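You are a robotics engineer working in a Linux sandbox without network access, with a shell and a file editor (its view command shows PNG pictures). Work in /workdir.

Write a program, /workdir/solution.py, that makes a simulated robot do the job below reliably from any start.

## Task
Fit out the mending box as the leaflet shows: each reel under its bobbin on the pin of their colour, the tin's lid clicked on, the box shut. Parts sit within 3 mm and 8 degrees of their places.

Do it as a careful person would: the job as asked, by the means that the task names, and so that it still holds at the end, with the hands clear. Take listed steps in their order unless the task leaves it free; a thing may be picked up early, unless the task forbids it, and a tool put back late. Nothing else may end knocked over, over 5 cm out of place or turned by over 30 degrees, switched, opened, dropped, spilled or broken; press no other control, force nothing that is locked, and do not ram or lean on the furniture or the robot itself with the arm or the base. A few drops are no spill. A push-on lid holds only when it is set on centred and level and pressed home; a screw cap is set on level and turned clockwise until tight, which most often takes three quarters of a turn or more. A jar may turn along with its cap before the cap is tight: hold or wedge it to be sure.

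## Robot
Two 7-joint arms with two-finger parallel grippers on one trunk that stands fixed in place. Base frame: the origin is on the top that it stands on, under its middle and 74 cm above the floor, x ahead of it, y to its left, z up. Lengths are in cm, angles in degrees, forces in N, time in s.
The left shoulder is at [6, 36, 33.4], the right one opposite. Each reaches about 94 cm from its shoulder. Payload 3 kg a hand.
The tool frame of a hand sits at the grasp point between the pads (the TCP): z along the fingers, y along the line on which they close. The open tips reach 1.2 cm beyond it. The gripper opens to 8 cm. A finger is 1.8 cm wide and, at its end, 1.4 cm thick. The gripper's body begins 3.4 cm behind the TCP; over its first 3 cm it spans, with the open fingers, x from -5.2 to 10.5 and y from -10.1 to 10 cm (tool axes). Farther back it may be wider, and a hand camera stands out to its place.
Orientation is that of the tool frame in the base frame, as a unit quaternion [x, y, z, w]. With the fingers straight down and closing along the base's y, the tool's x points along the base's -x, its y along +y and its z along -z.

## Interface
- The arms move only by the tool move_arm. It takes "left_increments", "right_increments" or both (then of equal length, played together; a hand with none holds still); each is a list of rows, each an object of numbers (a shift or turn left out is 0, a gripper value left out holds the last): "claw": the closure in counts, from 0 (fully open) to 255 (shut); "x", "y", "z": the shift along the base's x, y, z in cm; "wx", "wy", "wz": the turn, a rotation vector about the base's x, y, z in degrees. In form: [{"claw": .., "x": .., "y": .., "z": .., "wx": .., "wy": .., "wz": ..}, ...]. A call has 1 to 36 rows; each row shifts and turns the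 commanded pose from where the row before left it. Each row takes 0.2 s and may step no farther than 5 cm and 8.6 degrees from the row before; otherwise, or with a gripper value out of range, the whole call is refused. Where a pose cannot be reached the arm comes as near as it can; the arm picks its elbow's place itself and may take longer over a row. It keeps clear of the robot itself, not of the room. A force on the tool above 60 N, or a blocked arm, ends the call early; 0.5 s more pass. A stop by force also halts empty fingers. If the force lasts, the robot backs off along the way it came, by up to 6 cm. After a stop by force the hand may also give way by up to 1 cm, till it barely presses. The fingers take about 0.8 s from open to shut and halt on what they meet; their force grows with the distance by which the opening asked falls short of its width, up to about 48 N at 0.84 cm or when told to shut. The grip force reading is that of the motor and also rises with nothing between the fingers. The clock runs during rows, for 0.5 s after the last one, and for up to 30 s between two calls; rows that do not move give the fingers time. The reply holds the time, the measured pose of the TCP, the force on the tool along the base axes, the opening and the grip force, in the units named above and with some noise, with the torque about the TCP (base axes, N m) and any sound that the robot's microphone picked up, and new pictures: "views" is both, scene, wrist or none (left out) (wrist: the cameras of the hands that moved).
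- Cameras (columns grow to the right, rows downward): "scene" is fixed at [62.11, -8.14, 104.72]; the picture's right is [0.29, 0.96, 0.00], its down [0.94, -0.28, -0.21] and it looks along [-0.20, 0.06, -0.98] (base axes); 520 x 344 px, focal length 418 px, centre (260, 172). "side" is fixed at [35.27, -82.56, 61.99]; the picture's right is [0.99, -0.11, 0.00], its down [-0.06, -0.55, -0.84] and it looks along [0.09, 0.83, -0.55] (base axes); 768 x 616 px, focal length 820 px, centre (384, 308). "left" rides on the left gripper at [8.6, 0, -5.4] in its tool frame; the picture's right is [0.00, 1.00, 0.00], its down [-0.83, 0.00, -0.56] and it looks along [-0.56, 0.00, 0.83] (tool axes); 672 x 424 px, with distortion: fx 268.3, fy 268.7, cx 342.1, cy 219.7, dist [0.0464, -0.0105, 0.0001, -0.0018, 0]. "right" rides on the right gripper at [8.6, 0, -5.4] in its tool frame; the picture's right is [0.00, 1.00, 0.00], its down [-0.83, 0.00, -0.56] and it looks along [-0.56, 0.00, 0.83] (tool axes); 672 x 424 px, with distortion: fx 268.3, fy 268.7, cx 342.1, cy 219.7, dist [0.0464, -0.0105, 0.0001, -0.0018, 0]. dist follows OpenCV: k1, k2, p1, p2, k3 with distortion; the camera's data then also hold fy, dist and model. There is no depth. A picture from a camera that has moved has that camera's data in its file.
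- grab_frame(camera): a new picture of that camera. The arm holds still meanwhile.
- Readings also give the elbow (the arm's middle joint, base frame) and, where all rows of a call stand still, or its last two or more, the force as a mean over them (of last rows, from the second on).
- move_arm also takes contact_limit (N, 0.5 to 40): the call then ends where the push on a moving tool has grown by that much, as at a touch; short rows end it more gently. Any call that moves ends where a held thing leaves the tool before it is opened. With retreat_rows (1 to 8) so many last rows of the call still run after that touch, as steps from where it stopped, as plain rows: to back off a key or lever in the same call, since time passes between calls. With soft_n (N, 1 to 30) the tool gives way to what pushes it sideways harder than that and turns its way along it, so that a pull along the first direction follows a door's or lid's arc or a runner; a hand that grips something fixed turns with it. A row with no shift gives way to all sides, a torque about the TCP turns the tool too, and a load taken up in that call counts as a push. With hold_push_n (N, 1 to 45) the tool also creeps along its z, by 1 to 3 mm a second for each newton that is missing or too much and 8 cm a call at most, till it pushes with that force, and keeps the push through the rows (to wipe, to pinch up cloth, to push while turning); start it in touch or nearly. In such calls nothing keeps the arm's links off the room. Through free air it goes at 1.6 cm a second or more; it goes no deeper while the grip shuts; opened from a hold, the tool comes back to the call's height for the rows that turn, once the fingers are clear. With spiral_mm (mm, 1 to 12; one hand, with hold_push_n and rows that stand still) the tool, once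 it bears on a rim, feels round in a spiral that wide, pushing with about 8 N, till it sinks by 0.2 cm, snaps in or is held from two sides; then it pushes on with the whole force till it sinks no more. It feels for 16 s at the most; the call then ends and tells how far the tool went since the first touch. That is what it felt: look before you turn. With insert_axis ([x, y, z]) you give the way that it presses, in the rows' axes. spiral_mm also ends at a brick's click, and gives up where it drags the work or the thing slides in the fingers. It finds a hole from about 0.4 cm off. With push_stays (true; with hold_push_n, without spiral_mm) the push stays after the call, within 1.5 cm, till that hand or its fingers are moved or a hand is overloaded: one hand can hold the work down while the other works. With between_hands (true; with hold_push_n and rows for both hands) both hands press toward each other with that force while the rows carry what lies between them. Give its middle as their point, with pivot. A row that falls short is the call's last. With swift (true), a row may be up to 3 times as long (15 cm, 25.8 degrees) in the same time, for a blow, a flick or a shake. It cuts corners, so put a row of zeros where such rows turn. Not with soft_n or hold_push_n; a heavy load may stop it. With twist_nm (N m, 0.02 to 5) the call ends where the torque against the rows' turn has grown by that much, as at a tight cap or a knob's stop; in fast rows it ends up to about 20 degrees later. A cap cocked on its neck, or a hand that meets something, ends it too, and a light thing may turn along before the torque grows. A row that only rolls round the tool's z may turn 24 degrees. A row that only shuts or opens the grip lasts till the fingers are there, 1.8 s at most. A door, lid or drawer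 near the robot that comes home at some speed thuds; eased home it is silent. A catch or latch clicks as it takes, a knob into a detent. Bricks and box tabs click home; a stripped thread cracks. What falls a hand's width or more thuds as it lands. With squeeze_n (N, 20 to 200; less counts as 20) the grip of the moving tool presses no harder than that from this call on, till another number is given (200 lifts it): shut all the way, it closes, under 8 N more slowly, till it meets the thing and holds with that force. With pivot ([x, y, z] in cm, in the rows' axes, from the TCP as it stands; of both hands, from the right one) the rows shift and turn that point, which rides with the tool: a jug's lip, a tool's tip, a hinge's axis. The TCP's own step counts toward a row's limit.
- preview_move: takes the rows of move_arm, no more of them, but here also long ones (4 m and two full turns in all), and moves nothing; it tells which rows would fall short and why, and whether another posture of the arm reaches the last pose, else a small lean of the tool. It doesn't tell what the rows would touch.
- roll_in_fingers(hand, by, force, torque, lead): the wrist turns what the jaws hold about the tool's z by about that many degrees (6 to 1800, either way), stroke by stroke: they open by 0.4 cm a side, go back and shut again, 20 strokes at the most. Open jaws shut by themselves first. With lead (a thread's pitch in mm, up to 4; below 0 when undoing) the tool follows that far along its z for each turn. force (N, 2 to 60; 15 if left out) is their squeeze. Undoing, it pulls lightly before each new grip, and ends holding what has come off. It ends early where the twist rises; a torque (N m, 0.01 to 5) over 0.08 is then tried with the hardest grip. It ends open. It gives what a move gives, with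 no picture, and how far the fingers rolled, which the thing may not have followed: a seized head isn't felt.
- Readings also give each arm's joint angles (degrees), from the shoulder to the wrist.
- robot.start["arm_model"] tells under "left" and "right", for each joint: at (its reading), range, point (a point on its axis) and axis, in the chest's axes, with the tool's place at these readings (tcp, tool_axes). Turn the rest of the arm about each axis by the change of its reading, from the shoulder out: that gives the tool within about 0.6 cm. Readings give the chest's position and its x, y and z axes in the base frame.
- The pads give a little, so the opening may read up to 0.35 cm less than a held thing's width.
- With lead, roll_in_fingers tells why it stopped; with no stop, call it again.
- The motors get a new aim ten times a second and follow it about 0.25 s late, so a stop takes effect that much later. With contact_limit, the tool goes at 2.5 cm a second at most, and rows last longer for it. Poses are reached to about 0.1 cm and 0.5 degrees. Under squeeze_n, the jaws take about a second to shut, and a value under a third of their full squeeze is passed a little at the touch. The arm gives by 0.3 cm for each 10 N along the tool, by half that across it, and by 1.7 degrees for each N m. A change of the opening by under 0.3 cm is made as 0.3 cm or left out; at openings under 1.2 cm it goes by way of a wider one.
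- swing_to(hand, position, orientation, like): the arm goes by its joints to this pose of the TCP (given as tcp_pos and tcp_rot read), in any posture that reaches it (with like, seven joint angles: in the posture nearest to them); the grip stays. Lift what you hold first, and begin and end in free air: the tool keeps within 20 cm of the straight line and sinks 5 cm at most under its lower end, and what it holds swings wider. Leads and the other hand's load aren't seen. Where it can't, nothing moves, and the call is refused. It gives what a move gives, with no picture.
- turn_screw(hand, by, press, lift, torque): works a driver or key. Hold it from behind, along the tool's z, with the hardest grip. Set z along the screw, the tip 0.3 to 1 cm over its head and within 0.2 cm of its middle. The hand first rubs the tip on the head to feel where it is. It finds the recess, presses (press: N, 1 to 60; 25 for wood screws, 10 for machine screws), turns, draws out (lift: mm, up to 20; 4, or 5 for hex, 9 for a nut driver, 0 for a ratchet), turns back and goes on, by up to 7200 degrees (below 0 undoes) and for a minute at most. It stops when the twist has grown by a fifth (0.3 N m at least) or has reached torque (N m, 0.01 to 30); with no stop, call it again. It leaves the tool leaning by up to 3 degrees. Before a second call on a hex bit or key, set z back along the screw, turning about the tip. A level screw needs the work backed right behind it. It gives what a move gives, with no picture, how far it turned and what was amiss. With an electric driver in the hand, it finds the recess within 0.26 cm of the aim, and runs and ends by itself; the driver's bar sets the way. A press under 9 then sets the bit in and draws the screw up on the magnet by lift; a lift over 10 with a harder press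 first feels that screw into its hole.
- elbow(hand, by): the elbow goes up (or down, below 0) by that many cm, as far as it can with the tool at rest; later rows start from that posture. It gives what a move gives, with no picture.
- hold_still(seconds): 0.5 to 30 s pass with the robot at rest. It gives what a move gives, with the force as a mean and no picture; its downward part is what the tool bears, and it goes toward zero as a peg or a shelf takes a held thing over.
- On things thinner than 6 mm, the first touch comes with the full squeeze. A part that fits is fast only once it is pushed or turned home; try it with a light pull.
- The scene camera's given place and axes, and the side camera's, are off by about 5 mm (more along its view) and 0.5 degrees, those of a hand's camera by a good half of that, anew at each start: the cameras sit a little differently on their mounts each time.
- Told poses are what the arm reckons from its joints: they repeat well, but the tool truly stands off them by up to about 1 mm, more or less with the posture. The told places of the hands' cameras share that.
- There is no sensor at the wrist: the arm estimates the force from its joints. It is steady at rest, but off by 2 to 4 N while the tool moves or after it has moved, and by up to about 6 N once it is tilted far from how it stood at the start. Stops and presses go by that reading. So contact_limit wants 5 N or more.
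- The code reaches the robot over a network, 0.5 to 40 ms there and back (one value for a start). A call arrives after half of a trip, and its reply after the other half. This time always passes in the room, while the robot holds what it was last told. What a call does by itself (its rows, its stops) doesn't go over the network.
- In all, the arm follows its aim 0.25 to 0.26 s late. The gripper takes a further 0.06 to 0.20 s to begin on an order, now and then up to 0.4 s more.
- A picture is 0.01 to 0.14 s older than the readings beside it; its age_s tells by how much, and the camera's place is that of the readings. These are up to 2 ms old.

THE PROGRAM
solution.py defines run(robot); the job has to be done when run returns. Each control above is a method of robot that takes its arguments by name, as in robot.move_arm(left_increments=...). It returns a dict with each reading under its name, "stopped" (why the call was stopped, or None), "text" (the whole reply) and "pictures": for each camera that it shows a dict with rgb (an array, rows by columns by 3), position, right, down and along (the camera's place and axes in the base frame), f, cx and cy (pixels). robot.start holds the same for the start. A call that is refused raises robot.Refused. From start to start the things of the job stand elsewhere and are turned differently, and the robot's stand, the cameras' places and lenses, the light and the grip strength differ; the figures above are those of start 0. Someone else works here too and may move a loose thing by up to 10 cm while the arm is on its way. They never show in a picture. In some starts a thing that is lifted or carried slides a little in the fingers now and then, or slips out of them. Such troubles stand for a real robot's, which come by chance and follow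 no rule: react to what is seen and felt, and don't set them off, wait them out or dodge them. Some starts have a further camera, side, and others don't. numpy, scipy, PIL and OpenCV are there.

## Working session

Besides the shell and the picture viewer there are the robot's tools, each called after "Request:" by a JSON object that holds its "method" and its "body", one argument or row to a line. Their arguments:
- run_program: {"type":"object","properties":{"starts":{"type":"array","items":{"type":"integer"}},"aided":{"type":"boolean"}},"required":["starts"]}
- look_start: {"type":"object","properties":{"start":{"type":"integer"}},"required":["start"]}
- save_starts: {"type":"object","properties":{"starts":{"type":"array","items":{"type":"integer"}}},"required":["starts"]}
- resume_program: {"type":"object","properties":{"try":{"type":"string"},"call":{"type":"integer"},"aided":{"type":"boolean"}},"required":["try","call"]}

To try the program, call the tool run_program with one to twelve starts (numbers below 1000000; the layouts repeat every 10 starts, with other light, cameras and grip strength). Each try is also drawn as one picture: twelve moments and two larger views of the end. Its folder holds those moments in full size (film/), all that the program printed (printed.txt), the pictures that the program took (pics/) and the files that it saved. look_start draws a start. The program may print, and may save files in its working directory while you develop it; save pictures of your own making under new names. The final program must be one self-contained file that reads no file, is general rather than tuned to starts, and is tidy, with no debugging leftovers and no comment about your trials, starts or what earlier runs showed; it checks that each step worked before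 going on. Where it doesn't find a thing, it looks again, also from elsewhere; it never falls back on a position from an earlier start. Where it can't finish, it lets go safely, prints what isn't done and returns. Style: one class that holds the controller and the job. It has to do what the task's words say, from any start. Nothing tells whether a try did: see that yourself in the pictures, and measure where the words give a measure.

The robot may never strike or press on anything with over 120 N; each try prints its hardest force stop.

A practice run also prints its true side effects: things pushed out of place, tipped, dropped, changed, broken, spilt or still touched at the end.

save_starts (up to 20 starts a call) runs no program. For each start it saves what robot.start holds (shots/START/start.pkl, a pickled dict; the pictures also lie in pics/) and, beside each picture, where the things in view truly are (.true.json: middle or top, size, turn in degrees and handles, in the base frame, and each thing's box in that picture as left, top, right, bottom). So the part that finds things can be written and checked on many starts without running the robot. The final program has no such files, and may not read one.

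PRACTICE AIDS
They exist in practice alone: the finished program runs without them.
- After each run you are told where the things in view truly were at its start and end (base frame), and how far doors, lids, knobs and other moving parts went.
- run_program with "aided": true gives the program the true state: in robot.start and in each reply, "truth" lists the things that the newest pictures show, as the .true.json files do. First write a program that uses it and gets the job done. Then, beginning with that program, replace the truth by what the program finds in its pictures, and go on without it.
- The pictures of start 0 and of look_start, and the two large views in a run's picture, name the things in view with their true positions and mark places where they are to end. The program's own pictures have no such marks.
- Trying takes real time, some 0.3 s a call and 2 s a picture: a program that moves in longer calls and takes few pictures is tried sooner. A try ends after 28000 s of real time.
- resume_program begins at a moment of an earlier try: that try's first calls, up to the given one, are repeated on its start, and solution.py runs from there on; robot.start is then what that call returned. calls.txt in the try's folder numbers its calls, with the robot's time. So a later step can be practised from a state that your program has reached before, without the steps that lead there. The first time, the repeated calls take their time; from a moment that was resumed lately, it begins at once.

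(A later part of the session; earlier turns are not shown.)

```bash
cd /workdir && cat src/d_job.py; cat dev/build.py dev/debug_tail.py dev/lib.py
```

```text
# --------------------------------------------------------------------- job

SURE = 0.33
LEVEL = (1, 1, 0.1, 0, 0, 5)


class MendingBox:
    """Drives the left arm through the leaflet's steps; the right arm keeps out of the way."""

    def __init__(self, robot):
        self.robot = robot
        self.reply = robot.start
        self.hand = self.aim = self.read_pose("left")
        self.told_mount = inverse(self.hand) @ camera_pose(robot.start["pictures"]["left"])
        self.mount = self.told_mount
        self.shoulders = {side: np.array(robot.start["arm_model"][side]["point"][0]) for side in ("left", "right")}
        self.balance = np.ones(3)
        self.things = kit()
        self.box = self.mat = None
        self.room = []
        self.held = self.in_hand = None

    # ---- the arm

    def read_pose(self, side):
        pose = frame(*self.reply[f"{side}_tcp_pos"])
        pose[:3, :3] = Rotation.from_quat(self.reply[f"{side}_tcp_rot"]).as_matrix()
        return pose @ FINGERS_DOWN

    @property
    def width(self):
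        return self.reply["left_gripper_width"]

    def bearing(self, pose):
        """The hand's yaw at this place with its last joint in the middle of its range."""
        way = pose[:2, 3] - self.shoulders["left"][:2]
        return np.degrees(np.arctan2(way[1], way[0])) + np.mean(self.robot.start["arm_model"]["left"]["range"][6])

    def wrist_turn(self, pose):
        return wrap(yaw_of(pose) - self.bearing(pose))

    def path(self, start, end, step):
        """Poses along a straight line, eased at both ends, turning the way that the wrist allows."""
        ends = []
        for pose in (start, end):
            yaw = self.bearing(pose) + self.wrist_turn(pose)
            ends.append(np.r_[pose[:3, 3], yaw, rotation_vector(frame(yaw=-yaw) @ pose)])
        change = ends[1] - ends[0]
        rows = max(np.linalg.norm(change[:3]) / step, (abs(change[3]) + np.linalg.norm(change[4:])) / 8.4)
        pace = np.ones(max(1, int(np.ceil(rows))))
        if step > 1 and rows > 0.5:
            pace = np.r_[0.5, pace[1:], 0.5]
        states = ends[0] + np.outer(np.cumsum(pace) / pace.sum(), change)
        return [frame(*state[:4], lean=state[4:]) for state in states]

    @staticmethod
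    def rows_along(poses):
        steps = [np.r_[b[:3, 3] - a[:3, 3], rotation_vector(b @ inverse(a))] for a, b in zip(poses, poses[1:])]
        return [dict(zip(("x", "y", "z", "wx", "wy", "wz"), map(float, step))) for step in steps]

    def play(self, rows, **options):
        """Run rows on the left arm; tells whether they ran to their end."""
        for first in range(0, len(rows), 36):
            self.reply = self.robot.move_arm(left_increments=rows[first:first + 36], **options)
            self.hand = self.read_pose("left")
            note(self, options)  #DBG
            if self.reply["stopped"]:
                self.aim = self.hand
                return False
        return True

    @staticmethod
    def claw(width):
        return int(round(255 * (1 - np.clip(width / 8, 0, 1))))

    def follow(self, poses, width=None, **options):
        rows = self.rows_along([self.aim] + poses)
        if width is not None:
            rows[0]["claw"] = self.claw(width)
        self.aim = poses[-1]
        return self.play(rows, **options)

    def move(self, pose, step=3.5, **options):
        return self.follow(self.path(self.aim, pose, step), **options)

    def settle(self, pose):
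        """Go to a nearby pose in free air and take out what the arm falls short of it."""
        for _ in range(4):
            if (np.linalg.norm(pose[:3, 3] - self.hand[:3, 3]) < 0.025
                    and np.linalg.norm(rotation_vector(pose @ inverse(self.hand))) < 0.2):
                break
            self.aim = self.hand
            self.move(pose, 1.0)
        self.aim = self.hand

    def open_to(self, width):
        self.play([{"claw": self.claw(width)}, {"z": 0.0}])

    def grip(self, force):
        self.play([{"claw": 255}, {"z": 0.0}, {"z": 0.0}], squeeze_n=force)

    def carried_points(self):
        points = [PALM_POINTS, finger_points(self.width)]
        if self.held:
            points.append(carry(self.in_hand, self.held.shape.edges[:, :3]))
        return np.vstack(points)

    def cruising_height(self, pose):
        """The height at which a hand turned like this, and its load, clear everything on the mat."""
        return self.mat[2, 3] + 6.2 - (self.carried_points() @ pose[2, :3]).min()

    def above(self, pose):
        return raised(pose, max(0, self.cruising_height(pose) - pose[2, 3]))

    def travel(self, *stops, width=None):
        """Rise, and pass over the things to above the last stop, giving the leaflet a wide berth."""
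        corner = self.above(self.aim)
        poses = self.path(self.aim, corner, 1.5) if corner[2, 3] > self.aim[2, 3] + 0.1 else []
        points = self.carried_points()[::3]
        for stop in stops:
            stop = self.above(stop)
            for pose in self.path(corner, stop, 3.0)[:-1]:
                depth = 0.5 - distance_to(carry(pose, points), self.room[:1]).min()
                poses.append(frame(*(-1.15 * max(depth, 0) * self.mat[:3, 1])) @ pose)
            poses.append(stop)
            corner = stop
        poses = [p for a, b in zip([self.aim] + poses, poses)
                 for p in (self.path(a, b, 3) if np.linalg.norm(b[:3, 3] - a[:3, 3]) > 4.5 else [b])]
        return self.follow(poses + poses[-1:], width)

    # ---- looking

    def look(self):
        """A picture from the hand's camera, which also gives the hand's pose more finely."""
        self.reply = {**self.reply, **self.robot.grab_frame(camera="left")}
        picture = self.reply["pictures"]["left"]
        self.hand = camera_pose(picture) @ inverse(self.told_mount)
        view = make_view(picture, self.hand @ self.mount, self.balance, blocks_at(self.hand, finger_blocks(self.width)))
        view.hand = self.hand
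        keep(self, view)  #DBG
        return view

    def blocks(self, but=None, box=True):
        """The space taken by all that has been found."""
        blocks = blocks_at(self.box, BOX.blocks) if box else []
        for thing in self.things:
            if thing is not but and thing.pose is not None:
                blocks += blocks_at(self.hand @ self.in_hand if thing is self.held else thing.pose, thing.shape.blocks)
        return blocks

    def find_box(self, view, near, radius, height):
        rests = [frame(z=near[2], yaw=yaw) for yaw in range(0, 360, 4)]
        sightings = search(view, BOX, rests, near, radius, self.blocks(box=False), height, count=2)
        log("box", sightings[:1])  #DBG
        if sightings and sightings[0].score > 0.25:
            self.box = sightings[0].pose
            return True
        return False

    def track_box(self, view):
        blocks = self.blocks(box=False)
        sighting = judge(view, BOX, fit([view], BOX, self.box, LEVEL, blocks), blocks)
        if sighting.edges < 0.45:
            sighting = home_in(view, BOX, self.box, blocks)
        log("  track box", [sighting], self.box)  #DBG
        if sighting.edges > 0.35:
            self.box = sighting.pose
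            return True
        return self.find_box(view, self.box[:3, 3], 14, 0.1)

    def park_right_arm(self):
        start = self.read_pose("right")
        end = self.shoulders["right"] + [39, -12, 34]
        count = int(np.linalg.norm(end - start[:3, 3]) / 3) + 5
        poses = [frame(*(start[:3, 3] + t * (end - start[:3, 3])), yaw=-30 * t) for t in np.linspace(0, 1, count)]
        self.robot.move_arm(right_increments=self.rows_along(poses))

    def get_bearings(self):
        self.park_right_arm()
        picture = self.robot.grab_frame(camera="scene")["pictures"]["scene"]
        if not self.find_box(make_view(picture, camera_pose(picture)), np.array([45.0, 0, 1]), 55, 0.1):
            raise RuntimeError("the box was not found")
        self.lay_out_room()
        self.calibrate()
        self.lay_out_room()

    def lay_out_room(self):
        """The mat's frame, and what the hand has to keep clear of: the leaflet and the robot's feet."""
        self.mat = self.box @ frame(z=BOX_FOOT)
        leaflet = blocks_at(self.mat @ frame(-3, 12, lean=(-29, 0, 0)), [brick(0, 10, -5, 33, 32, 10)])
        self.room = leaflet + [drum(0, 0, 0, 60, 9), drum(*self.shoulders["right"][:2], 0, 45, 10)]

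    def calibrate(self):
        """Find how the camera sits on the hand from views of the box from all round, and of the fingers."""
        views, traces, pads = [], [], []
        for turn, height in ((50, 20), (120, 13), (35, 11), (-50, 13), (-130, 11)):
            spot = self.box @ frame(0, -1, height)
            self.travel(frame(*spot[:3, 3], self.bearing(spot) + turn), width=8)
            view = self.look()
            if not self.find_box(view, self.box[:3, 3], 14, 0.5 if views else 1.2):
                continue
            pose = fit([view], BOX, self.box, (1, 1, 1, 1, 1, 1))
            rough = fit([Record(**{**vars(view), "blocks": []})], Record(edges=PAD_LINES, blocks=[], middle=np.zeros(3)),
                        self.find_pads(view), (1, 1, 1, 0, 0, 0))
            views.append(view)
            traces.append(trace(view, outline(view, BOX, pose), pose, 1.5))
            pads.append(trace(view, PAD_LINES, rough, 1.5))

        def errors(values):
            mount = nudged(self.told_mount, values[:6])
            box = nudged(self.box, np.r_[values[6:9], 0, 0, values[9]])
            wobbles = values[10:].reshape(-1, 6)
            parts = []
            for view, traced, pad, wobble in zip(views, traces, pads, wobbles):
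                parts += [misses(view, traced, box, nudged(view.hand, wobble) @ mount),
                          misses(view, pad, np.eye(4), mount)]
            parts = np.concatenate(parts)
            return np.r_[parts / (1 + (parts / 0.3) ** 2) ** 0.25, (wobbles * [30, 30, 30, 12, 12, 12]).ravel(), values[:6]]

        values = least_squares(errors, np.zeros(10 + 6 * len(views))).x
        self.mount = nudged(self.told_mount, values[:6])
        self.box = nudged(self.box, np.r_[values[6:9], 0, 0, values[9]])
        log("mount", values[:6].round(3).tolist(), "wobble", abs(values[10:].reshape(-1, 6)).max(0).round(3).tolist(), self.box[:3, 3], yaw_of(self.box), [len(p.points) for p in pads])  #DBG
        rim = carry(self.box, border(14.5, 9.6, BOX_FOOT)[:, :3])
        grey = np.median(np.vstack([pixel_values(v.image, project(v, rim))[in_sight(v, BOX, self.box, carry(inverse(self.box), rim), [])]
                                    for v in views]), axis=0)
        self.balance = np.clip(grey.mean() / grey * [0.97, 1, 1.03], 0.85, 1.18)
        log("balance", grey, self.balance)  #DBG

    def find_pads(self, view):
        poses = np.array([view.hand @ frame(*shift) for shift in grid(*[span(0.6, 0.06)] * 3)])
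        return poses[edge_scores(view, PAD_LINES, poses, 1).argmax()]

    def rests(self, thing):
        z = self.mat[2, 3]
        if thing.shape.symmetry:
            return [frame(z=z, yaw=yaw_of(self.mat) + yaw) for yaw in (0, 90)]
        return [frame(z=z)]

    def spot(self, view, thing, near, radius):
        """Search the view for a thing; tells whether it was found."""
        blocks = self.blocks(but=thing)
        for sighting in search(view, thing.shape, self.rests(thing), near, radius, blocks, count=6):
            if sighting.score > SURE and distance_to(carry(sighting.pose, thing.shape.middle), blocks) > 0.2:
                log("  spot " + thing.name, [sighting], self.mat)  #DBG
                thing.pose = sighting.pose
                return True
        return False

    def survey(self):
        for x in (-20, 2, 26):
            self.travel(self.mat @ frame(x, 1, 20, -90))
            view = self.look()
            for thing in sorted(self.things, key=lambda t: -t.shape.half.max()):
                if thing.pose is None:
                    self.spot(view, thing, carry(self.mat, (x, -6, 0)), 19)

    def locate(self, view, thing):
        blocks = self.blocks(but=thing)
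        sighting = home_in(view, thing.shape, thing.pose, blocks)
        log("  locate", [sighting], thing.pose)  #DBG
        if sighting.score > SURE:
            thing.pose = sighting.pose
            return True
        return self.spot(view, thing, thing.pose[:3, 3], 14)

    # ---- taking and setting down

    def merit(self, pose, width, blocks):
        """How good a pose of the hand is: room round the fingers and the palm, and play in the wrist."""
        near = [b for b in blocks if distance_to(pose[:3, 3], [b]) < 14]
        fingers = distance_to(carry(pose, finger_points(width)[20:]), near).min()
        palm = distance_to(carry(pose, PALM_POINTS), near).min()
        room = distance_to(carry(pose, PALM_POINTS), self.room).min()
        turn = abs(self.wrist_turn(pose))
        return 4 * min(fingers, 0.8) + 2 * min(palm, 0.3) + min(room, 1) - 0.002 * turn - 0.2 * max(turn - 140, 0)

    def plan_grasp(self, thing, width):
        blocks = self.blocks(but=thing)
        if thing.shape.symmetry:
            options = [thing.pose @ frame(yaw=flip) @ frame(*thing.grip, thing.across) for flip in (0, 180)]
        else:
            options = [frame(*carry(thing.pose, thing.grip), yaw) for yaw in range(0, 360, 10)]
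        return max(options, key=lambda pose: self.merit(pose, width, blocks))

    def pick(self, thing):
        width = thing.width + 1.4
        for _ in range(4):
            grasp = self.plan_grasp(thing, width)
            self.travel(grasp, width=width)
            before, high = thing.pose, self.look()
            if not self.locate(high, thing):
                raise RuntimeError("it was not found")
            if np.abs(thing.pose - before).max() < 0.6:
                break
        grasp = thing.pose @ inverse(before) @ grasp
        self.aim = self.hand
        self.follow(self.path(self.aim, self.above(grasp), 1) + self.path(self.above(grasp), grasp, 0.5), contact_limit=10)
        before = thing.pose
        low = self.look()
        blocks = self.blocks(but=thing)
        turns = 5 * bool(thing.shape.symmetry)
        thing.pose = fit([high, low], thing.shape, before, (0.3, 0.3, 0.05, 0, 0, turns), blocks)
        log("  low", [judge(low, thing.shape, thing.pose, blocks)], before)  #DBG
        self.settle(thing.pose @ inverse(before) @ grasp)
        self.in_hand = inverse(self.hand) @ thing.pose
        self.grip(48 if thing.shape.symmetry else 25)
        self.held = thing
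        self.in_hand[1, 3] = 0
        log("  gripped", self.width, self.reply["left_grasp_force"], self.in_hand[:3, 3])  #DBG
        self.see_in_hand(self.look())
        self.move(raised(self.aim, 1.2), 0.6)

    def see_in_hand(self, view):
        thing = self.held
        turns = 2 * bool(thing.shape.symmetry)
        pose = fit([view], thing.shape, view.hand @ self.in_hand, (0.1, 0.1, 0.03, 0.3, 1, turns), axes=view.hand[:3, :3])
        sighting = judge(view, thing.shape, pose)
        self.in_hand = inverse(view.hand) @ pose
        log("  in hand", [sighting], view.hand)  #DBG

    def goal(self, thing, yaw):
        """The hand's pose, turned about as told in the box, with which the held thing is at its home."""
        home = self.box @ thing.home
        spin = yaw_of(self.box) + yaw - yaw_of(home @ inverse(self.in_hand))
        if thing.shape.symmetry:
            spin = 180 * round(spin / 180)
        return home @ frame(yaw=spin) @ inverse(self.in_hand)

    def place(self, thing):
        width = thing.width + 0.4
        blocks = self.blocks(but=thing)
        yaw = max(range(0, 360, 5), key=lambda a: self.merit(self.goal(thing, a), width, blocks))
        goal = self.goal(thing, yaw)
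        log("  place yaw", yaw, self.wrist_turn(goal), self.merit(goal, width, blocks))  #DBG
        stops = [goal]
        if thing.shape.symmetry:
            clearing = carry(self.mat, (0, -8, 0))
            stops = [frame(*clearing, yaw_of(self.aim)), frame(*clearing, yaw_of(goal)), goal]
        self.travel(*stops)
        for attempt in range(5):
            view = self.look()
            self.see_in_hand(view)
            if thing.name != "box's lid":
                self.track_box(view)
            goal = self.goal(thing, yaw)
            height = self.hand[2, 3] - goal[2, 3]
            if height > thing.entry + 1.2:
                self.settle(raised(goal, height))
                self.move(raised(goal, thing.entry + 0.35), 0.5, contact_limit=10)
                continue
            self.settle(raised(goal, thing.entry + 0.3))
            self.move(raised(goal, -0.12), 0.2, contact_limit=8)
            log("  inserted", (inverse(goal) @ self.hand)[:3, 3], self.reply["left_ft_force"], self.width)  #DBG
            if self.hand[2, 3] - goal[2, 3] < 0.15 or (thing.name == "tin's lid" and attempt > 0):
                break
            self.move(raised(goal, thing.entry + 0.35), 0.5)
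        self.see_in_hand(self.look())
        self.open_to(width)
        self.held = None
        thing.pose = self.box @ thing.home
        self.move(self.above(self.aim), 1.0)
        if thing.name == "tin's lid":
            self.look()
            self.grip(30)
            top = frame(*carry(thing.pose, (0, 0, thing.shape.height + FINGER_TIP)), yaw_of(self.aim))
            self.move(raised(top, 1.0), 1.0)
            self.settle(raised(top, 1.0))
            self.move(raised(top, -0.3), 0.2, contact_limit=8)
            for _ in range(7):
                self.move(raised(self.aim, -0.2), 0.1)
                log("  press", (inverse(top) @ self.hand)[:3, 3], self.reply["left_ft_force"])  #DBG
            self.move(self.above(self.aim), 1.0, width=7)
        self.open_to(7)
        view = self.look()
        if thing.name != "box's lid":
            self.track_box(view)
        blocks = self.blocks(but=thing)
        pose = fit([view], thing.shape, self.box @ thing.home, (0.3, 0.3, 0.3, 2, 2, 2 * bool(thing.shape.symmetry)), blocks)
        log("  result", [judge(view, thing.shape, pose, blocks)], self.box @ thing.home)  #DBG
        thing.done = True

    def run(self):
        self.get_bearings()
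        self.survey()
        for thing in self.things:
            log("==", thing.name, self.reply["clock"])  #DBG
            try:
                if thing.pose is None:
                    raise RuntimeError("it was not found")
                self.pick(thing)
                self.place(thing)
            except RuntimeError as trouble:
                print(f"{thing.name}: {trouble}")


def run(robot):
    MendingBox(robot).run()
import os,sys
src=''.join(open('/workdir/src/'+f).read() for f in sorted(os.listdir('/workdir/src')) if f.endswith('.py'))
if 'final' in sys.argv: src=''.join(l for l in src.splitlines(True) if '#DBG' not in l)
else:
    src+=open('/workdir/dev/debug_tail.py').read()
    for extra in sys.argv[1:]: src+=open(extra).read()
compile(src,'solution.py','exec');open('/workdir/solution.py','w').write(src)


import pickle, time
_LOG = open("log.txt", "w")
_KEPT = []
_T0 = time.time()
np.set_printoptions(precision=2, suppress=True, linewidth=200)
_PLAIN = set()


def log(*parts):
    out, parts = [], list(parts)
    while parts:
        p = parts.pop(0)
        if isinstance(p, list) and p and isinstance(p[0], Record):
            ref = parts.pop(0) if parts and getattr(parts[0], "shape", None) == (4, 4) else np.eye(4)
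            for s in p:
                d = inverse(ref) @ s.pose
                out.append(f"e{s.edges:.2f} c{s.colours:.2f} {d[:3, 3]} yaw {yaw_of(d):.1f} axis {np.degrees(np.arcsin(d[:2, 2].clip(-1, 1))).round(1)}{' DOWN' * bool(d[2, 2] < -.5)}")
        else:
            out.append(f"{p:.2f}" if isinstance(p, float) else str(p))
    print(f"[v{len(_KEPT) - 1}]", *out, file=_LOG, flush=True)


def note(job, options):
    extra = {k: v for k, v in job.reply.items() if k not in job.robot.start and "allow a turn" not in k and "mean force" not in k and k != "truth"}
    if extra:
        log("  NOTE", job.reply["clock"], {k: str(v)[:70] for k, v in extra.items()}, job.reply["left_ft_force"])
    elif not options and np.linalg.norm(job.aim[:3, 3] - job.hand[:3, 3]) > 0.5:
        log("  SHORT", job.reply["clock"], job.aim[:3, 3] - job.hand[:3, 3], job.reply["left_joint angles"])


def keep(job, view):
    _KEPT.append(dict(hand=view.hand, pose=view.pose, width=job.width, box=job.box, mat=job.mat, balance=job.balance,
                      mount=job.mount, told_mount=job.told_mount, joints=job.reply["left_joint angles"],
                      clock=job.reply["clock"], held=job.held and job.held.name, wall=time.time() - _T0,
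                      in_hand=None if job.in_hand is None else job.in_hand.copy(),
                      poses={t.name: t.pose for t in job.things}, done=[t.name for t in job.things if t.done]))
    pickle.dump(_KEPT, open("kept.pkl", "wb"))
import json,time,glob,pickle,sys
exec(''.join(open('/workdir/src/'+f).read() for f in sorted(__import__('os').listdir('/workdir/src')) if f.endswith('.py')))
np.set_printoptions(precision=2,suppress=True,linewidth=170)
def pic(p):
    c=json.load(open(p+'.json'));c['rgb']=cv2.imread(p+'.png')[...,::-1].copy();return c
def draw(view,items,sc=2):
    im=cv2.resize(view.image[...,::-1].clip(0,255).astype(np.uint8),None,fx=sc,fy=sc,interpolation=cv2.INTER_CUBIC)
    for it in items:
        sh,pose=it[:2];rows=outline(view,sh,pose,it[2] if len(it)>2 else ())
        for u,v in (project(view,carry(pose,rows[:,:3]))+.5)*sc-.5: cv2.circle(im,(int(u*16),int(v*16)),14,(255,0,255),-1,cv2.LINE_AA,4)
    return im
def true_box(s):
    L=[t for f in glob.glob(f'/workdir/shots/{s%10}/pics/*.true.json') for t in json.load(open(f))['things'] if t['name']=='long divider'][0]
    return frame(*L['centre'][:2],L['foot_top_z'][0]+.52,L['yaw'])@frame(0,13)
```

```bash
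cd /workdir && cat data/r4/log.txt | cut -c1-200 | head -230; ls runs runs/004_start0 runs/004_start0/film
```

```text
[v-1] box e0.50 c0.98 [33.86  2.08  1.  ] yaw 39.2 axis [0. 0.]
[v0] box e0.65 c1.00 [34.55  1.92  1.37] yaw 39.2 axis [0. 0.]
[v1] box e0.67 c1.00 [34.85  1.79  1.38] yaw 39.1 axis [0. 0.]
[v2] box e0.67 c1.00 [34.57  1.96  1.42] yaw 39.2 axis [0. 0.]
[v3] box e0.63 c0.96 [34.75  2.32  1.43] yaw 39.1 axis [0. 0.]
[v4] box e0.71 c1.00 [35.09  2.18  1.4 ] yaw 39.2 axis [0. 0.]
[v4] mount [0.011, 0.206, -0.05, 0.169, -0.257, -0.096] wobble [0.016, 0.031, 0.024, 0.057, 0.101, 0.02] [34.85  2.04  1.39] 39.02 [56, 56, 56, 56, 56]
[v4] balance [43. 42. 39.] [0.93 0.98 1.09]
[v5]   spot box's lid e0.80 c1.00 [-26.98  -4.98   0.01] yaw 90.0 axis [0. 0.]
[v5]   spot long divider e0.56 c1.00 [-17.19  10.48   0.  ] yaw 0.1 axis [0. 0.]
[v5]   spot left short divider e0.58 c1.00 [ -4.45 -12.97   0.  ] yaw 0.0 axis [0. 0.]
[v5]   spot right short divider e0.39 c0.99 [ -7.24 -18.44   0.01] yaw -0.0 axis [0. 0.]
[v5]   spot pincushion e0.49 c0.73 [-8.61 -3.1  -0.  ] yaw -39.0 axis [0. 0.]
[v6]   spot tape measure e0.80 c0.98 [18.98 -6.5   0.01] yaw -39.0 axis [0. 0.]
[v6]   spot green bobbin e0.59 c0.90 [17.97  0.52 -0.  ] yaw -39.0 axis [0. 0.]
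[v7]   spot tin's lid e0.76 c1.00 [ 27.46 -14.07  -0.01] yaw -39.0 axis [0. 0.]
[v7]   spot button tin e0.49 c1.00 [26.43 -6.49 -0.  ] yaw -39.0 axis [0. 0.]
[v7]   spot red reel e0.80 c0.97 [29.36  6.47  0.  ] yaw -39.0 axis [0. 0.]
[v7]   spot yellow reel e0.73 c0.99 [17.93  6.45  0.  ] yaw -39.0 axis [0. 0.]
[v7]   spot green reel e0.72 c1.00 [35.07  6.46  0.  ] yaw -39.0 axis [0. 0.]
[v7]   spot blue reel e0.78 c0.97 [23.66  6.47  0.  ] yaw -39.0 axis [0. 0.]
[v7]   spot wax cake e0.70 c1.00 [ 33.96 -14.03   0.  ] yaw -39.0 axis [0. 0.]
[v7]   spot red bobbin e0.64 c0.81 [23.66  0.48 -0.  ] yaw -39.0 axis [0. 0.]
[v7]   spot yellow bobbin e0.65 c0.88 [35.06  0.48 -0.  ] yaw -39.0 axis [0. 0.]
[v7]   spot blue bobbin e0.64 c0.89 [29.36  0.49 -0.  ] yaw -39.0 axis [0. 0.]
[v7]   spot thimble e0.44 c1.00 [ 21.45 -14.03  -0.  ] yaw -39.0 axis [0. 0.]
[v7] == long divider 39.20
[v8]   locate e0.46 c0.90 [-0.75  0.09  0.  ] yaw -0.1 axis [0. 0.]
[v9]   locate e0.46 c0.80 [-0.45  0.01  0.  ] yaw 0.1 axis [0. 0.]
[v10]   low e0.36 c0.29 [-0.05 -0.01  0.  ] yaw -0.0 axis [0. 0.]
[v10]   gripped 0.00 36.40 [ 0.05  0.   -2.53]
[v11]   in hand e0.22 c0.29 [ 0.06  0.03 -2.52] yaw 180.0 axis [0.  0.1]
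[v11]   place yaw 95 -46.40 4.71
[v12]   in hand e0.01 c0.65 [ 0.02  0.04 -2.53] yaw -179.9 axis [0.1 0.1]
[v12]   track box e0.70 c0.95 [0.01 0.03 0.02] yaw 0.0 axis [0. 0.]
[v13]   in hand e-0.02 c0.65 [ 0.03  0.02 -2.52] yaw -180.0 axis [0.1 0.1]
[v13]   track box e0.71 c0.95 [0.01 0.   0.01] yaw 0.0 axis [0. 0.]
[v13]   inserted [-0.04 -0.07 -0.09] [-3.1, 0.2, 0.5] 0.00
[v14]   in hand e0.09 c0.51 [ 0.04  0.03 -2.52] yaw -179.8 axis [0.2 0.1]
[v15]   track box e0.70 c0.96 [-0.02  0.02  0.01] yaw -0.0 axis [0. 0.]
[v15]   result e0.11 c0.90 [-0.05 -0.02 -0.1 ] yaw -0.1 axis [-0.9 -0.1]
[v15] == left short divider 75.70
[v16]   locate e0.67 c1.00 [-0.14  0.03  0.01] yaw -0.1 axis [0. 0.]
[v17]   low e0.52 c1.00 [ 0.03 -0.02  0.01] yaw -0.0 axis [0. 0.]
[v17]   gripped 0.34 48.00 [ 1.68  0.   -2.56]
[v18]   in hand e0.59 c1.00 [ 1.64  0.   -2.55] yaw 179.9 axis [ 0.5 -0.2]
[v18]   place yaw 185 49.04 3.59
[v19]   in hand e0.55 c1.00 [ 1.64  0.   -2.55] yaw 180.0 axis [ 0.3 -0.2]
[v19]   track box e0.74 c0.93 [ 0.01 -0.05 -0.02] yaw 0.0 axis [0. 0.]
[v20]   in hand e0.60 c1.00 [ 1.64  0.01 -2.55] yaw 180.0 axis [ 0.2 -0.2]
[v20]   track box e0.74 c0.86 [ 0.    0.01 -0.02] yaw 0.0 axis [0. 0.]
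[v20]   NOTE 101.30 {'stopped in row 3 (left hand)': 'the force on the tool changed by as much as was asked; the commanded p'} [-3.7, 1.5, 1.8]
[v20]   inserted [ 0.02 -0.08  3.4 ] [-3.7, 1.5, 1.8] 0.34
[v21]   in hand e0.60 c1.00 [ 1.64  0.01 -2.55] yaw -180.0 axis [ 0.1 -0.2]
[v21]   track box e0.74 c0.88 [-0.01 -0.01  0.01] yaw -0.0 axis [0. 0.]
[v21]   NOTE 106.30 {'stopped in row 4 (left hand)': 'the force on the tool changed by as much as was asked; the commanded p'} [-2.8, -0.4, 1.2]
[v21]   inserted [-0.03  0.03  3.41] [-2.8, -0.4, 1.2] 0.34
[v22]   in hand e0.60 c1.00 [ 1.63  0.01 -2.54] yaw -180.0 axis [ 0.1 -0.2]
[v22]   track box e0.74 c0.86 [ 0.01 -0.    0.01] yaw -0.0 axis [0. 0.]
[v22]   NOTE 111.30 {'stopped in row 4 (left hand)': 'the force on the tool changed by as much as was asked; the commanded p'} [-1.9, -2.1, 0.2]
[v22]   inserted [0.05 0.02 3.38] [-1.9, -2.1, 0.2] 0.34
[v23]   in hand e0.62 c1.00 [ 1.63  0.01 -2.54] yaw -180.0 axis [ 0.1 -0.3]
[v23]   track box e0.74 c0.86 [-0.01  0.01  0.01] yaw 0.0 axis [0. 0.]
[v23]   NOTE 116.50 {'stopped in row 4 (left hand)': 'the force on the tool changed by as much as was asked; the commanded p'} [-5.0, 0.3, 1.5]
[v23]   inserted [-0.04 -0.07  3.34] [-5.0, 0.3, 1.5] 0.34
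[v24]   in hand e0.61 c1.00 [ 1.62  0.01 -2.54] yaw -180.0 axis [ 0.2 -0.3]
[v25]   track box e0.70 c0.87 [ 0.    0.01 -0.01] yaw -0.0 axis [0. 0.]
[v25]   result e0.35 c1.00 [ 0.04  0.05 -0.  ] yaw 0.4 axis [-0.1 -0.4]
[v25] == right short divider 120.90
[v26]   locate e0.85 c1.00 [ 0.14 -0.04  0.  ] yaw 0.0 axis [0. 0.]
[v27]   low e0.83 c1.00 [0.01 0.01 0.02] yaw 0.0 axis [0. 0.]
[v27]   gripped 0.34 47.60 [ 1.62  0.   -2.62]
[v28]   in hand e0.69 c1.00 [ 1.61  0.01 -2.62] yaw -179.9 axis [ 0.2 -0.1]
[v28]   place yaw 180 38.28 3.33
[v29]   in hand e0.68 c1.00 [ 1.64  0.01 -2.62] yaw 180.0 axis [-0.  -0.2]
[v29]   track box e0.66 c0.66 [-0.   -0.04 -0.01] yaw -0.0 axis [0. 0.]
[v30]   in hand e0.71 c1.00 [ 1.65  0.01 -2.61] yaw 180.0 axis [ 0.2 -0.2]
[v30]   track box e0.65 c1.00 [-0.    0.02  0.03] yaw -0.1 axis [0. 0.]
[v30]   inserted [-0.09  0.   -0.01] [-2.3, -0.3, 5.3] 0.34
[v31]   in hand e0.55 c1.00 [ 1.62  0.   -2.61] yaw 180.0 axis [ 0.  -0.2]
[v32]   track box e0.66 c0.97 [-0.01  0.01  0.  ] yaw 0.0 axis [0. 0.]
[v32]   result e0.85 c1.00 [-0.07 -0.03  0.17] yaw -0.3 axis [0.4 0.2]
[v32] == red reel 159.30
[v33]   locate e0.67 c1.00 [0.02 0.01 0.  ] yaw 0.0 axis [0. 0.]
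[v34]   low e0.64 c1.00 [-0.   -0.    0.02] yaw 0.0 axis [0. 0.]
[v34]   gripped 2.43 22.40 [-0.04  0.   -3.  ]
[v35]   in hand e0.61 c0.99 [-0.03 -0.01 -3.03] yaw 80.0 axis [0.8 0.2]
[v35]   place yaw 180 -32.72 4.28
[v36]   in hand e0.53 c0.99 [-0.02 -0.   -3.04] yaw 80.0 axis [1.  0.1]
[v36]   track box e0.69 c0.86 [ 0.03  0.05 -0.03] yaw 0.0 axis [0. 0.]
[v36]   NOTE 187.00 {'stopped in row 27 (left hand)': 'the force on the tool changed by as much as was asked; the commanded p'} [-3.2, 1.7, 0.0]
[v36]   inserted [ 0.03  0.02 -0.05] [-3.2, 1.7, 0.0] 2.43
[v37]   in hand e0.42 c0.79 [-0.02 -0.01 -3.05] yaw 80.0 axis [1.1 0.2]
[v38]   track box e0.69 c0.71 [0.   0.01 0.01] yaw -0.0 axis [0. 0.]
[v38]   result e0.68 c1.00 [ 0.01 -0.02 -0.  ] yaw 0.0 axis [ 0.9 -0.1]
[v38] == yellow reel 190.90
[v39]   locate e0.68 c1.00 [0.07 0.06 0.02] yaw 0.0 axis [0. 0.]
[v40]   low e0.49 c1.00 [ 0.02 -0.    0.04] yaw 0.0 axis [0. 0.]
[v40]   gripped 2.43 23.30 [-0.06  0.   -3.01]
[v41]   in hand e0.54 c1.00 [ 0.12 -0.   -3.02] yaw -160.2 axis [-0.7 -0. ]
[v41]   place yaw 180 -37.77 4.12
[v42]   in hand e0.48 c0.98 [ 0.14 -0.   -3.03] yaw -160.2 axis [-0.7 -0. ]
[v42]   track box e0.65 c0.83 [ 0.01 -0.03  0.01] yaw 0.0 axis [0. 0.]
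[v42]   inserted [ 0.05  0.07 -0.04] [-0.1, 3.6, 6.4] 2.43
[v43]   in hand e0.23 c0.58 [ 0.15 -0.   -3.03] yaw -160.2 axis [-0.8 -0. ]
[v44]   track box e0.65 c1.00 [-0.01  0.01  0.01] yaw -0.0 axis [0. 0.]
[v44]   result e0.39 c0.78 [-0.02 -0.08 -0.08] yaw 0.0 axis [-1.3  0.3]
[v44] == green reel 219.90
[v45]   locate e0.70 c1.00 [ 0.03 -0.02  0.  ] yaw 0.0 axis [0. 0.]
[v46]   low e0.59 c1.00 [-0.    0.   -0.01] yaw 0.0 axis [0. 0.]
[v46]   gripped 2.47 23.40 [ 0.06  0.   -3.03]
[v47]   in hand e0.60 c1.00 [-0.01 -0.01 -3.04] yaw 49.8 axis [ 0.7 -0.1]
[v47]   place yaw 180 -55.29 4.32
[v48]   in hand e0.55 c1.00 [-0.01 -0.01 -3.05] yaw 49.8 axis [ 0.9 -0.1]
[v48]   track box e0.71 c0.89 [-0.03 -0.01 -0.01] yaw 0.0 axis [0. 0.]
[v48]   inserted [ 0.01  0.02 -0.06] [-3.0, 2.3, 1.8] 2.47
[v49]   in hand e0.39 c0.80 [-0.01 -0.01 -3.05] yaw 49.8 axis [ 0.9 -0.1]
[v50]   track box e0.67 c0.85 [ 0.03  0.01 -0.01] yaw -0.0 axis [0. 0.]
[v50]   result e0.54 c1.00 [-0.02 -0.02 -0.1 ] yaw -0.0 axis [-1.   0.1]
[v50] == blue reel 249.70
[v51]   locate e0.69 c1.00 [0.04 0.01 0.01] yaw 0.0 axis [0. 0.]
[v52]   low e0.54 c1.00 [-0.01  0.01  0.01] yaw 0.0 axis [0. 0.]
[v52]   gripped 2.51 24.20 [ 0.    0.   -2.99]
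[v53]   in hand e0.57 c1.00 [ 0.1  -0.   -2.95] yaw -159.9 axis [-0.7 -0. ]
[v53]   place yaw 180 -60.16 4.12
[v54]   in hand e0.51 c0.99 [ 0.1  -0.01 -2.95] yaw -159.9 axis [-0.6 -0. ]
[v54]   track box e0.64 c0.59 [-0.01  0.   -0.01] yaw -0.0 axis [0. 0.]
[v54]   NOTE 273.90 {'stopped in row 27 (left hand)': 'the force on the tool changed by as much as was asked; the commanded p'} [-4.5, -0.4, -0.4]
[v54]   inserted [-0.08  0.05 -0.07] [-4.5, -0.4, -0.4] 2.51
[v55]   in hand e0.23 c0.60 [ 0.1  -0.   -2.93] yaw -159.9 axis [-0.9 -0. ]
[v56]   track box e0.61 c0.73 [0.06 0.   0.02] yaw 0.0 axis [0. 0.]
[v56]   result e0.56 c1.00 [ 0.01 -0.03 -0.17] yaw 0.0 axis [-2.5 -0.2]
[v56] == red bobbin 277.50
[v57]   locate e0.72 c0.93 [0.03 0.01 0.01] yaw 0.0 axis [0. 0.]
[v58]   low e0.74 c0.96 [-0.01  0.04  0.07] yaw 0.0 axis [0. 0.]
[v58]   gripped 1.98 21.80 [-0.06  0.   -1.47]
[v59]   in hand e0.25 c0.99 [-0.02 -0.   -1.47] yaw 70.4 axis [ 0.1 -0.2]
[v59]   place yaw 190 -22.79 4.75
[v60]   in hand e0.30 c0.96 [ 0.01 -0.01 -1.47] yaw 70.4 axis [ 0.3 -0.3]
[v60]   track box e0.66 c1.00 [-0.    0.02 -0.02] yaw 0.0 axis [0. 0.]
[v60]   inserted [0.   0.   0.03] [-2.0, -0.2, 4.4] 1.98
[v61]   in hand e0.56 c0.92 [ 0.11  0.   -1.47] yaw 70.4 axis [ 0.3 -0.3]
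[v62]   track box e0.62 c0.90 [-0.02 -0.01 -0.01] yaw 0.1 axis [0. 0.]
[v62]   result e0.67 c1.00 [-0.08 -0.02 -0.  ] yaw -0.0 axis [0.6 0.3]
[v62] == yellow bobbin 303.60
[v63]   locate e0.74 c0.95 [ 0.03 -0.04  0.01] yaw 0.0 axis [0. 0.]
[v64]   low e0.73 c0.95 [-0.    0.02  0.04] yaw 0.0 axis [0. 0.]
[v64]   gripped 2.01 21.90 [-0.06  0.   -1.37]
[v65]   in hand e0.66 c0.92 [-0.04 -0.01 -1.37] yaw 60.1 axis [0.  0.3]
[v65]   place yaw 210 -7.58 4.78
[v66]   in hand e0.57 c0.84 [-0.05 -0.01 -1.37] yaw 60.1 axis [-0.   0.3]
[v66]   track box e0.66 c0.92 [ 0.   -0.01 -0.03] yaw 0.0 axis [0. 0.]
[v66]   inserted [ 0.02  0.04 -0.  ] [-2.9, 1.8, 5.0] 2.01
[v67]   in hand e0.53 c0.95 [-0.04 -0.01 -1.37] yaw 60.1 axis [-0.2  0.3]
[v68]   track box e0.66 c0.83 [-0.03  0.01  0.02] yaw -0.0 axis [0. 0.]
[v68]   result e0.56 c0.99 [-0.03 -0.06 -0.03] yaw 0.0 axis [0.6 0. ]
[v68] == green bobbin 332.10
[v69]   locate e0.66 c0.98 [ 0.07 -0.06  0.01] yaw 0.0 axis [0. 0.]
[v70]   low e0.74 c0.98 [-0.01  0.01  0.02] yaw 0.0 axis [0. 0.]
[v70]   gripped 2.01 21.50 [ 0.02  0.   -1.37]
[v71]   in hand e0.70 c1.00 [ 0.07 -0.01 -1.36] yaw 49.9 axis [-0.3  0.1]
[v71]   place yaw 200 -35.27 4.73
[v72]   in hand e0.61 c0.92 [ 0.06 -0.01 -1.36] yaw 49.9 axis [-0.4  0.1]
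[v72]   track box e0.68 c0.91 [ 0.02 -0.01 -0.01] yaw -0.0 axis [0. 0.]
[v72]   NOTE 354.00 {'stopped in row 9 (left hand)': 'the force on the tool changed by as much as was asked; the commanded p'} [-0.8, -1.5, 0.7]
[v72]   inserted [-0.03  0.07 -0.01] [-0.8, -1.5, 0.7] 2.01
[v73]   in hand e0.53 c0.96 [ 0.07 -0.01 -1.35] yaw 49.9 axis [-0.6  0.1]
[v74]   track box e0.67 c0.71 [-0.01 -0.01 -0.02] yaw 0.0 axis [0. 0.]
[v74]   result e0.60 c0.99 [ 0.04 -0.03 -0.03] yaw -0.0 axis [ 0.3 -0.2]
[v74] == blue bobbin 357.50
[v75]   locate e0.71 c0.99 [ 0.04 -0.03  0.  ] yaw 0.0 axis [0. 0.]
[v76]   low e0.74 c1.00 [-0.    0.01  0.02] yaw 0.0 axis [0. 0.]
[v76]   gripped 2.01 23.00 [ 0.01  0.   -1.42]
[v77]   in hand e0.69 c1.00 [ 0.03 -0.01 -1.41] yaw 59.9 axis [-0.3  0.3]
[v77]   place yaw 190 -50.06 4.70
[v78]   in hand e0.61 c1.00 [ 0.03 -0.01 -1.42] yaw 59.9 axis [-0.3  0.3]
[v78]   track box e0.69 c0.89 [ 0.01 -0.01  0.03] yaw 0.0 axis [0. 0.]
[v78]   NOTE 379.20 {'stopped in row 9 (left hand)': 'the force on the tool changed by as much as was asked; the commanded p'} [-2.8, 0.0, 1.2]
[v78]   inserted [-0.04  0.   -0.04] [-2.8, 0.0, 1.2] 2.01
[v79]   in hand e0.59 c1.00 [ 0.04 -0.01 -1.41] yaw 59.9 axis [-0.7  0.3]
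[v80]   track box e0.61 c0.69 [0.02 0.01 0.01] yaw -0.0 axis [0. 0.]
[v80]   result e0.69 c1.00 [ 0.05  0.04 -0.  ] yaw 0.0 axis [0.2 0.2]
[v80] == thimble 382.90
[v81]   locate e0.58 c1.00 [0.01 0.04 0.  ] yaw 0.0 axis [0. 0.]
[v82]   low e0.44 c0.77 [0.01 0.   0.01] yaw 0.0 axis [0. 0.]
[v82]   gripped 1.82 22.50 [-0.01  0.   -1.9 ]
[v83]   in hand e0.40 c0.55 [ 0.04  0.   -1.91] yaw 89.8 axis [-0.4 -0.1]
[v83]   place yaw 180 -43.97 3.33
[v84]   in hand e0.30 c0.28 [ 0.06  0.   -1.91] yaw 89.8 axis [-0.8 -0.1]
[v84]   track box e0.64 c1.00 [ 0.02  0.01 -0.02] yaw -0.0 axis [0. 0.]
[v84]   NOTE 404.30 {'stopped in row 8 (left hand)': 'the force on the tool changed by as much as was asked; the commanded p'} [-1.3, -0.7, 2.4]
[v85]   in hand e0.32 c0.37 [ 0.09 -0.01 -1.91] yaw 89.8 axis [-1. -0.]
[v85]   track box e0.62 c0.93 [0.01 0.02 0.03] yaw -0.0 axis [0. 0.]
[v85]   NOTE 408.30 {'stopped in row 2 (left hand)': 'the force on the tool changed by as much as was asked; the commanded p'} [-3.3, 0.5, 3.4]
[v86]   in hand e0.28 c0.37 [ 0.17 -0.01 -1.9 ] yaw 89.8 axis [-1.3  0. ]
[v86]   track box e0.64 c0.80 [-0.03 -0.   -0.02] yaw 0.0 axis [0. 0.]
[v86]   NOTE 411.60 {'stopped in row 2 (left hand)': 'the force on the tool changed by as much as was asked; the commanded p'} [-3.3, 1.0, 1.9]
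[v87]   in hand e0.31 c0.33 [ 0.19 -0.03 -1.89] yaw 89.8 axis [-1.9  0.1]
[v87]   track box e0.65 c0.87 [ 0.03 -0.02  0.02] yaw -0.0 axis [0. 0.]
[v87]   NOTE 415.60 {'stopped in row 2 (left hand)': 'the force on the tool changed by as much as was asked; the commanded p'} [-1.5, 0.3, 1.0]
[v88]   in hand e0.20 c0.32 [ 0.23 -0.03 -1.89] yaw 89.8 axis [-2.4  0.1]
[v88]   track box e0.64 c0.87 [-0.01  0.02 -0.01] yaw 0.0 axis [0. 0.]
[v88]   NOTE 419.60 {'stopped in row 2 (left hand)': 'the force on the tool changed by as much as was asked; the commanded p'} [-4.1, 1.3, 3.5]
[v89]   in hand e0.18 c0.44 [ 0.25 -0.03 -1.89] yaw 89.8 axis [-3.2  0.1]
[v90]   track box e0.66 c1.00 [-0.01 -0.02 -0.01] yaw 0.0 axis [0. 0.]
[v90]   result e0.11 c0.71 [-0.05 -0.04 -0.1 ] yaw -0.0 axis [-0.   0.3]
[v90] == wax cake 423.60
[v91]   locate e0.75 c1.00 [-0.    0.03  0.01] yaw 0.0 axis [0. 0.]
[v92]   low e0.74 c0.95 [-0.01  0.01  0.01] yaw 0.0 axis [0. 0.]
[v92]   gripped 2.39 22.30 [-0.03  0.   -1.96]
[v93]   in hand e0.62 c0.93 [-0.   -0.01 -1.95] yaw 69.8 axis [ 0.3 -0.1]
[v93]   place yaw 180 -48.92 2.39
[v94]   in hand e0.45 c0.67 [-0.02 -0.02 -1.95] yaw 69.8 axis [ 0.5 -0.1]
[v94]   track box e0.70 c0.90 [-0.01  0.01  0.02] yaw 0.1 axis [0. 0.]
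[v95]   in hand e0.27 c0.19 [ 0.01 -0.01 -1.95] yaw 69.8 axis [ 0.6 -0.1]
[v95]   track box e0.69 c0.67 [ 0.03 -0.02 -0.03] yaw -0.1 axis [0. 0.]
[v95]   NOTE 451.20 {'stopped in row 3 (left hand)': 'the force on the tool changed by as much as was asked; the commanded p'} [-2.7, -2.2, 7.1]
[v95]   inserted [0.05 0.07 1.02] [-2.7, -2.2, 7.1] 2.39
[v96]   in hand e0.28 c0.38 [ 0.03 -0.01 -1.96] yaw 69.8 axis [ 1.1 -0.1]
[v96]   track box e0.68 c0.67 [-0.    0.03  0.  ] yaw -0.0 axis [0. 0.]
[v96]   NOTE 456.10 {'stopped in row 3 (left hand)': 'the force on the tool changed by as much as was asked; the commanded p'} [-2.2, -2.3, 7.9]
[v96]   inserted [0.1  0.13 1.01] [-2.2, -2.3, 7.9] 2.36
[v97]   in hand e0.30 c0.27 [ 0.04 -0.   -1.97] yaw 69.8 axis [ 1.1 -0.1]
[v97]   track box e0.70 c0.64 [0.04 0.02 0.02] yaw 0.0 axis [0. 0.]
[v97]   NOTE 460.90 {'stopped in row 3 (left hand)': 'the force on the tool changed by as much as was asked; the commanded p'} [-1.2, -1.7, 8.9]
[v97]   inserted [0.17 0.18 0.93] [-1.2, -1.7, 8.9] 2.36
[v98]   in hand e0.31 c0.41 [ 0.05 -0.01 -1.98] yaw 69.8 axis [ 0.8 -0.1]
[v98]   track box e0.70 c0.64 [ 0.02  0.05 -0.02] yaw -0.1 axis [0. 0.]
[v98]   NOTE 465.80 {'stopped in row 4 (left hand)': 'the force on the tool changed by as much as was asked; the commanded p'} [-4.3, -1.6, 12.0]
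[v98]   inserted [0.19 0.09 0.88] [-4.3, -1.6, 12.0] 2.36
runs:
002_start0
003_start0
004_start0

runs/004_start0:
calls.txt
film
film.png
kept.pkl
log.txt
pics
printed.txt
solution.py

runs/004_start0/film:
00_0s.png
01_28s.png
02_60s.png
03_98s.png
04_124s.png
05_156s.png
06_198s.png
07_250s.png
08_311s.png
09_432s.png
10_538s.png
11_661s.png
```

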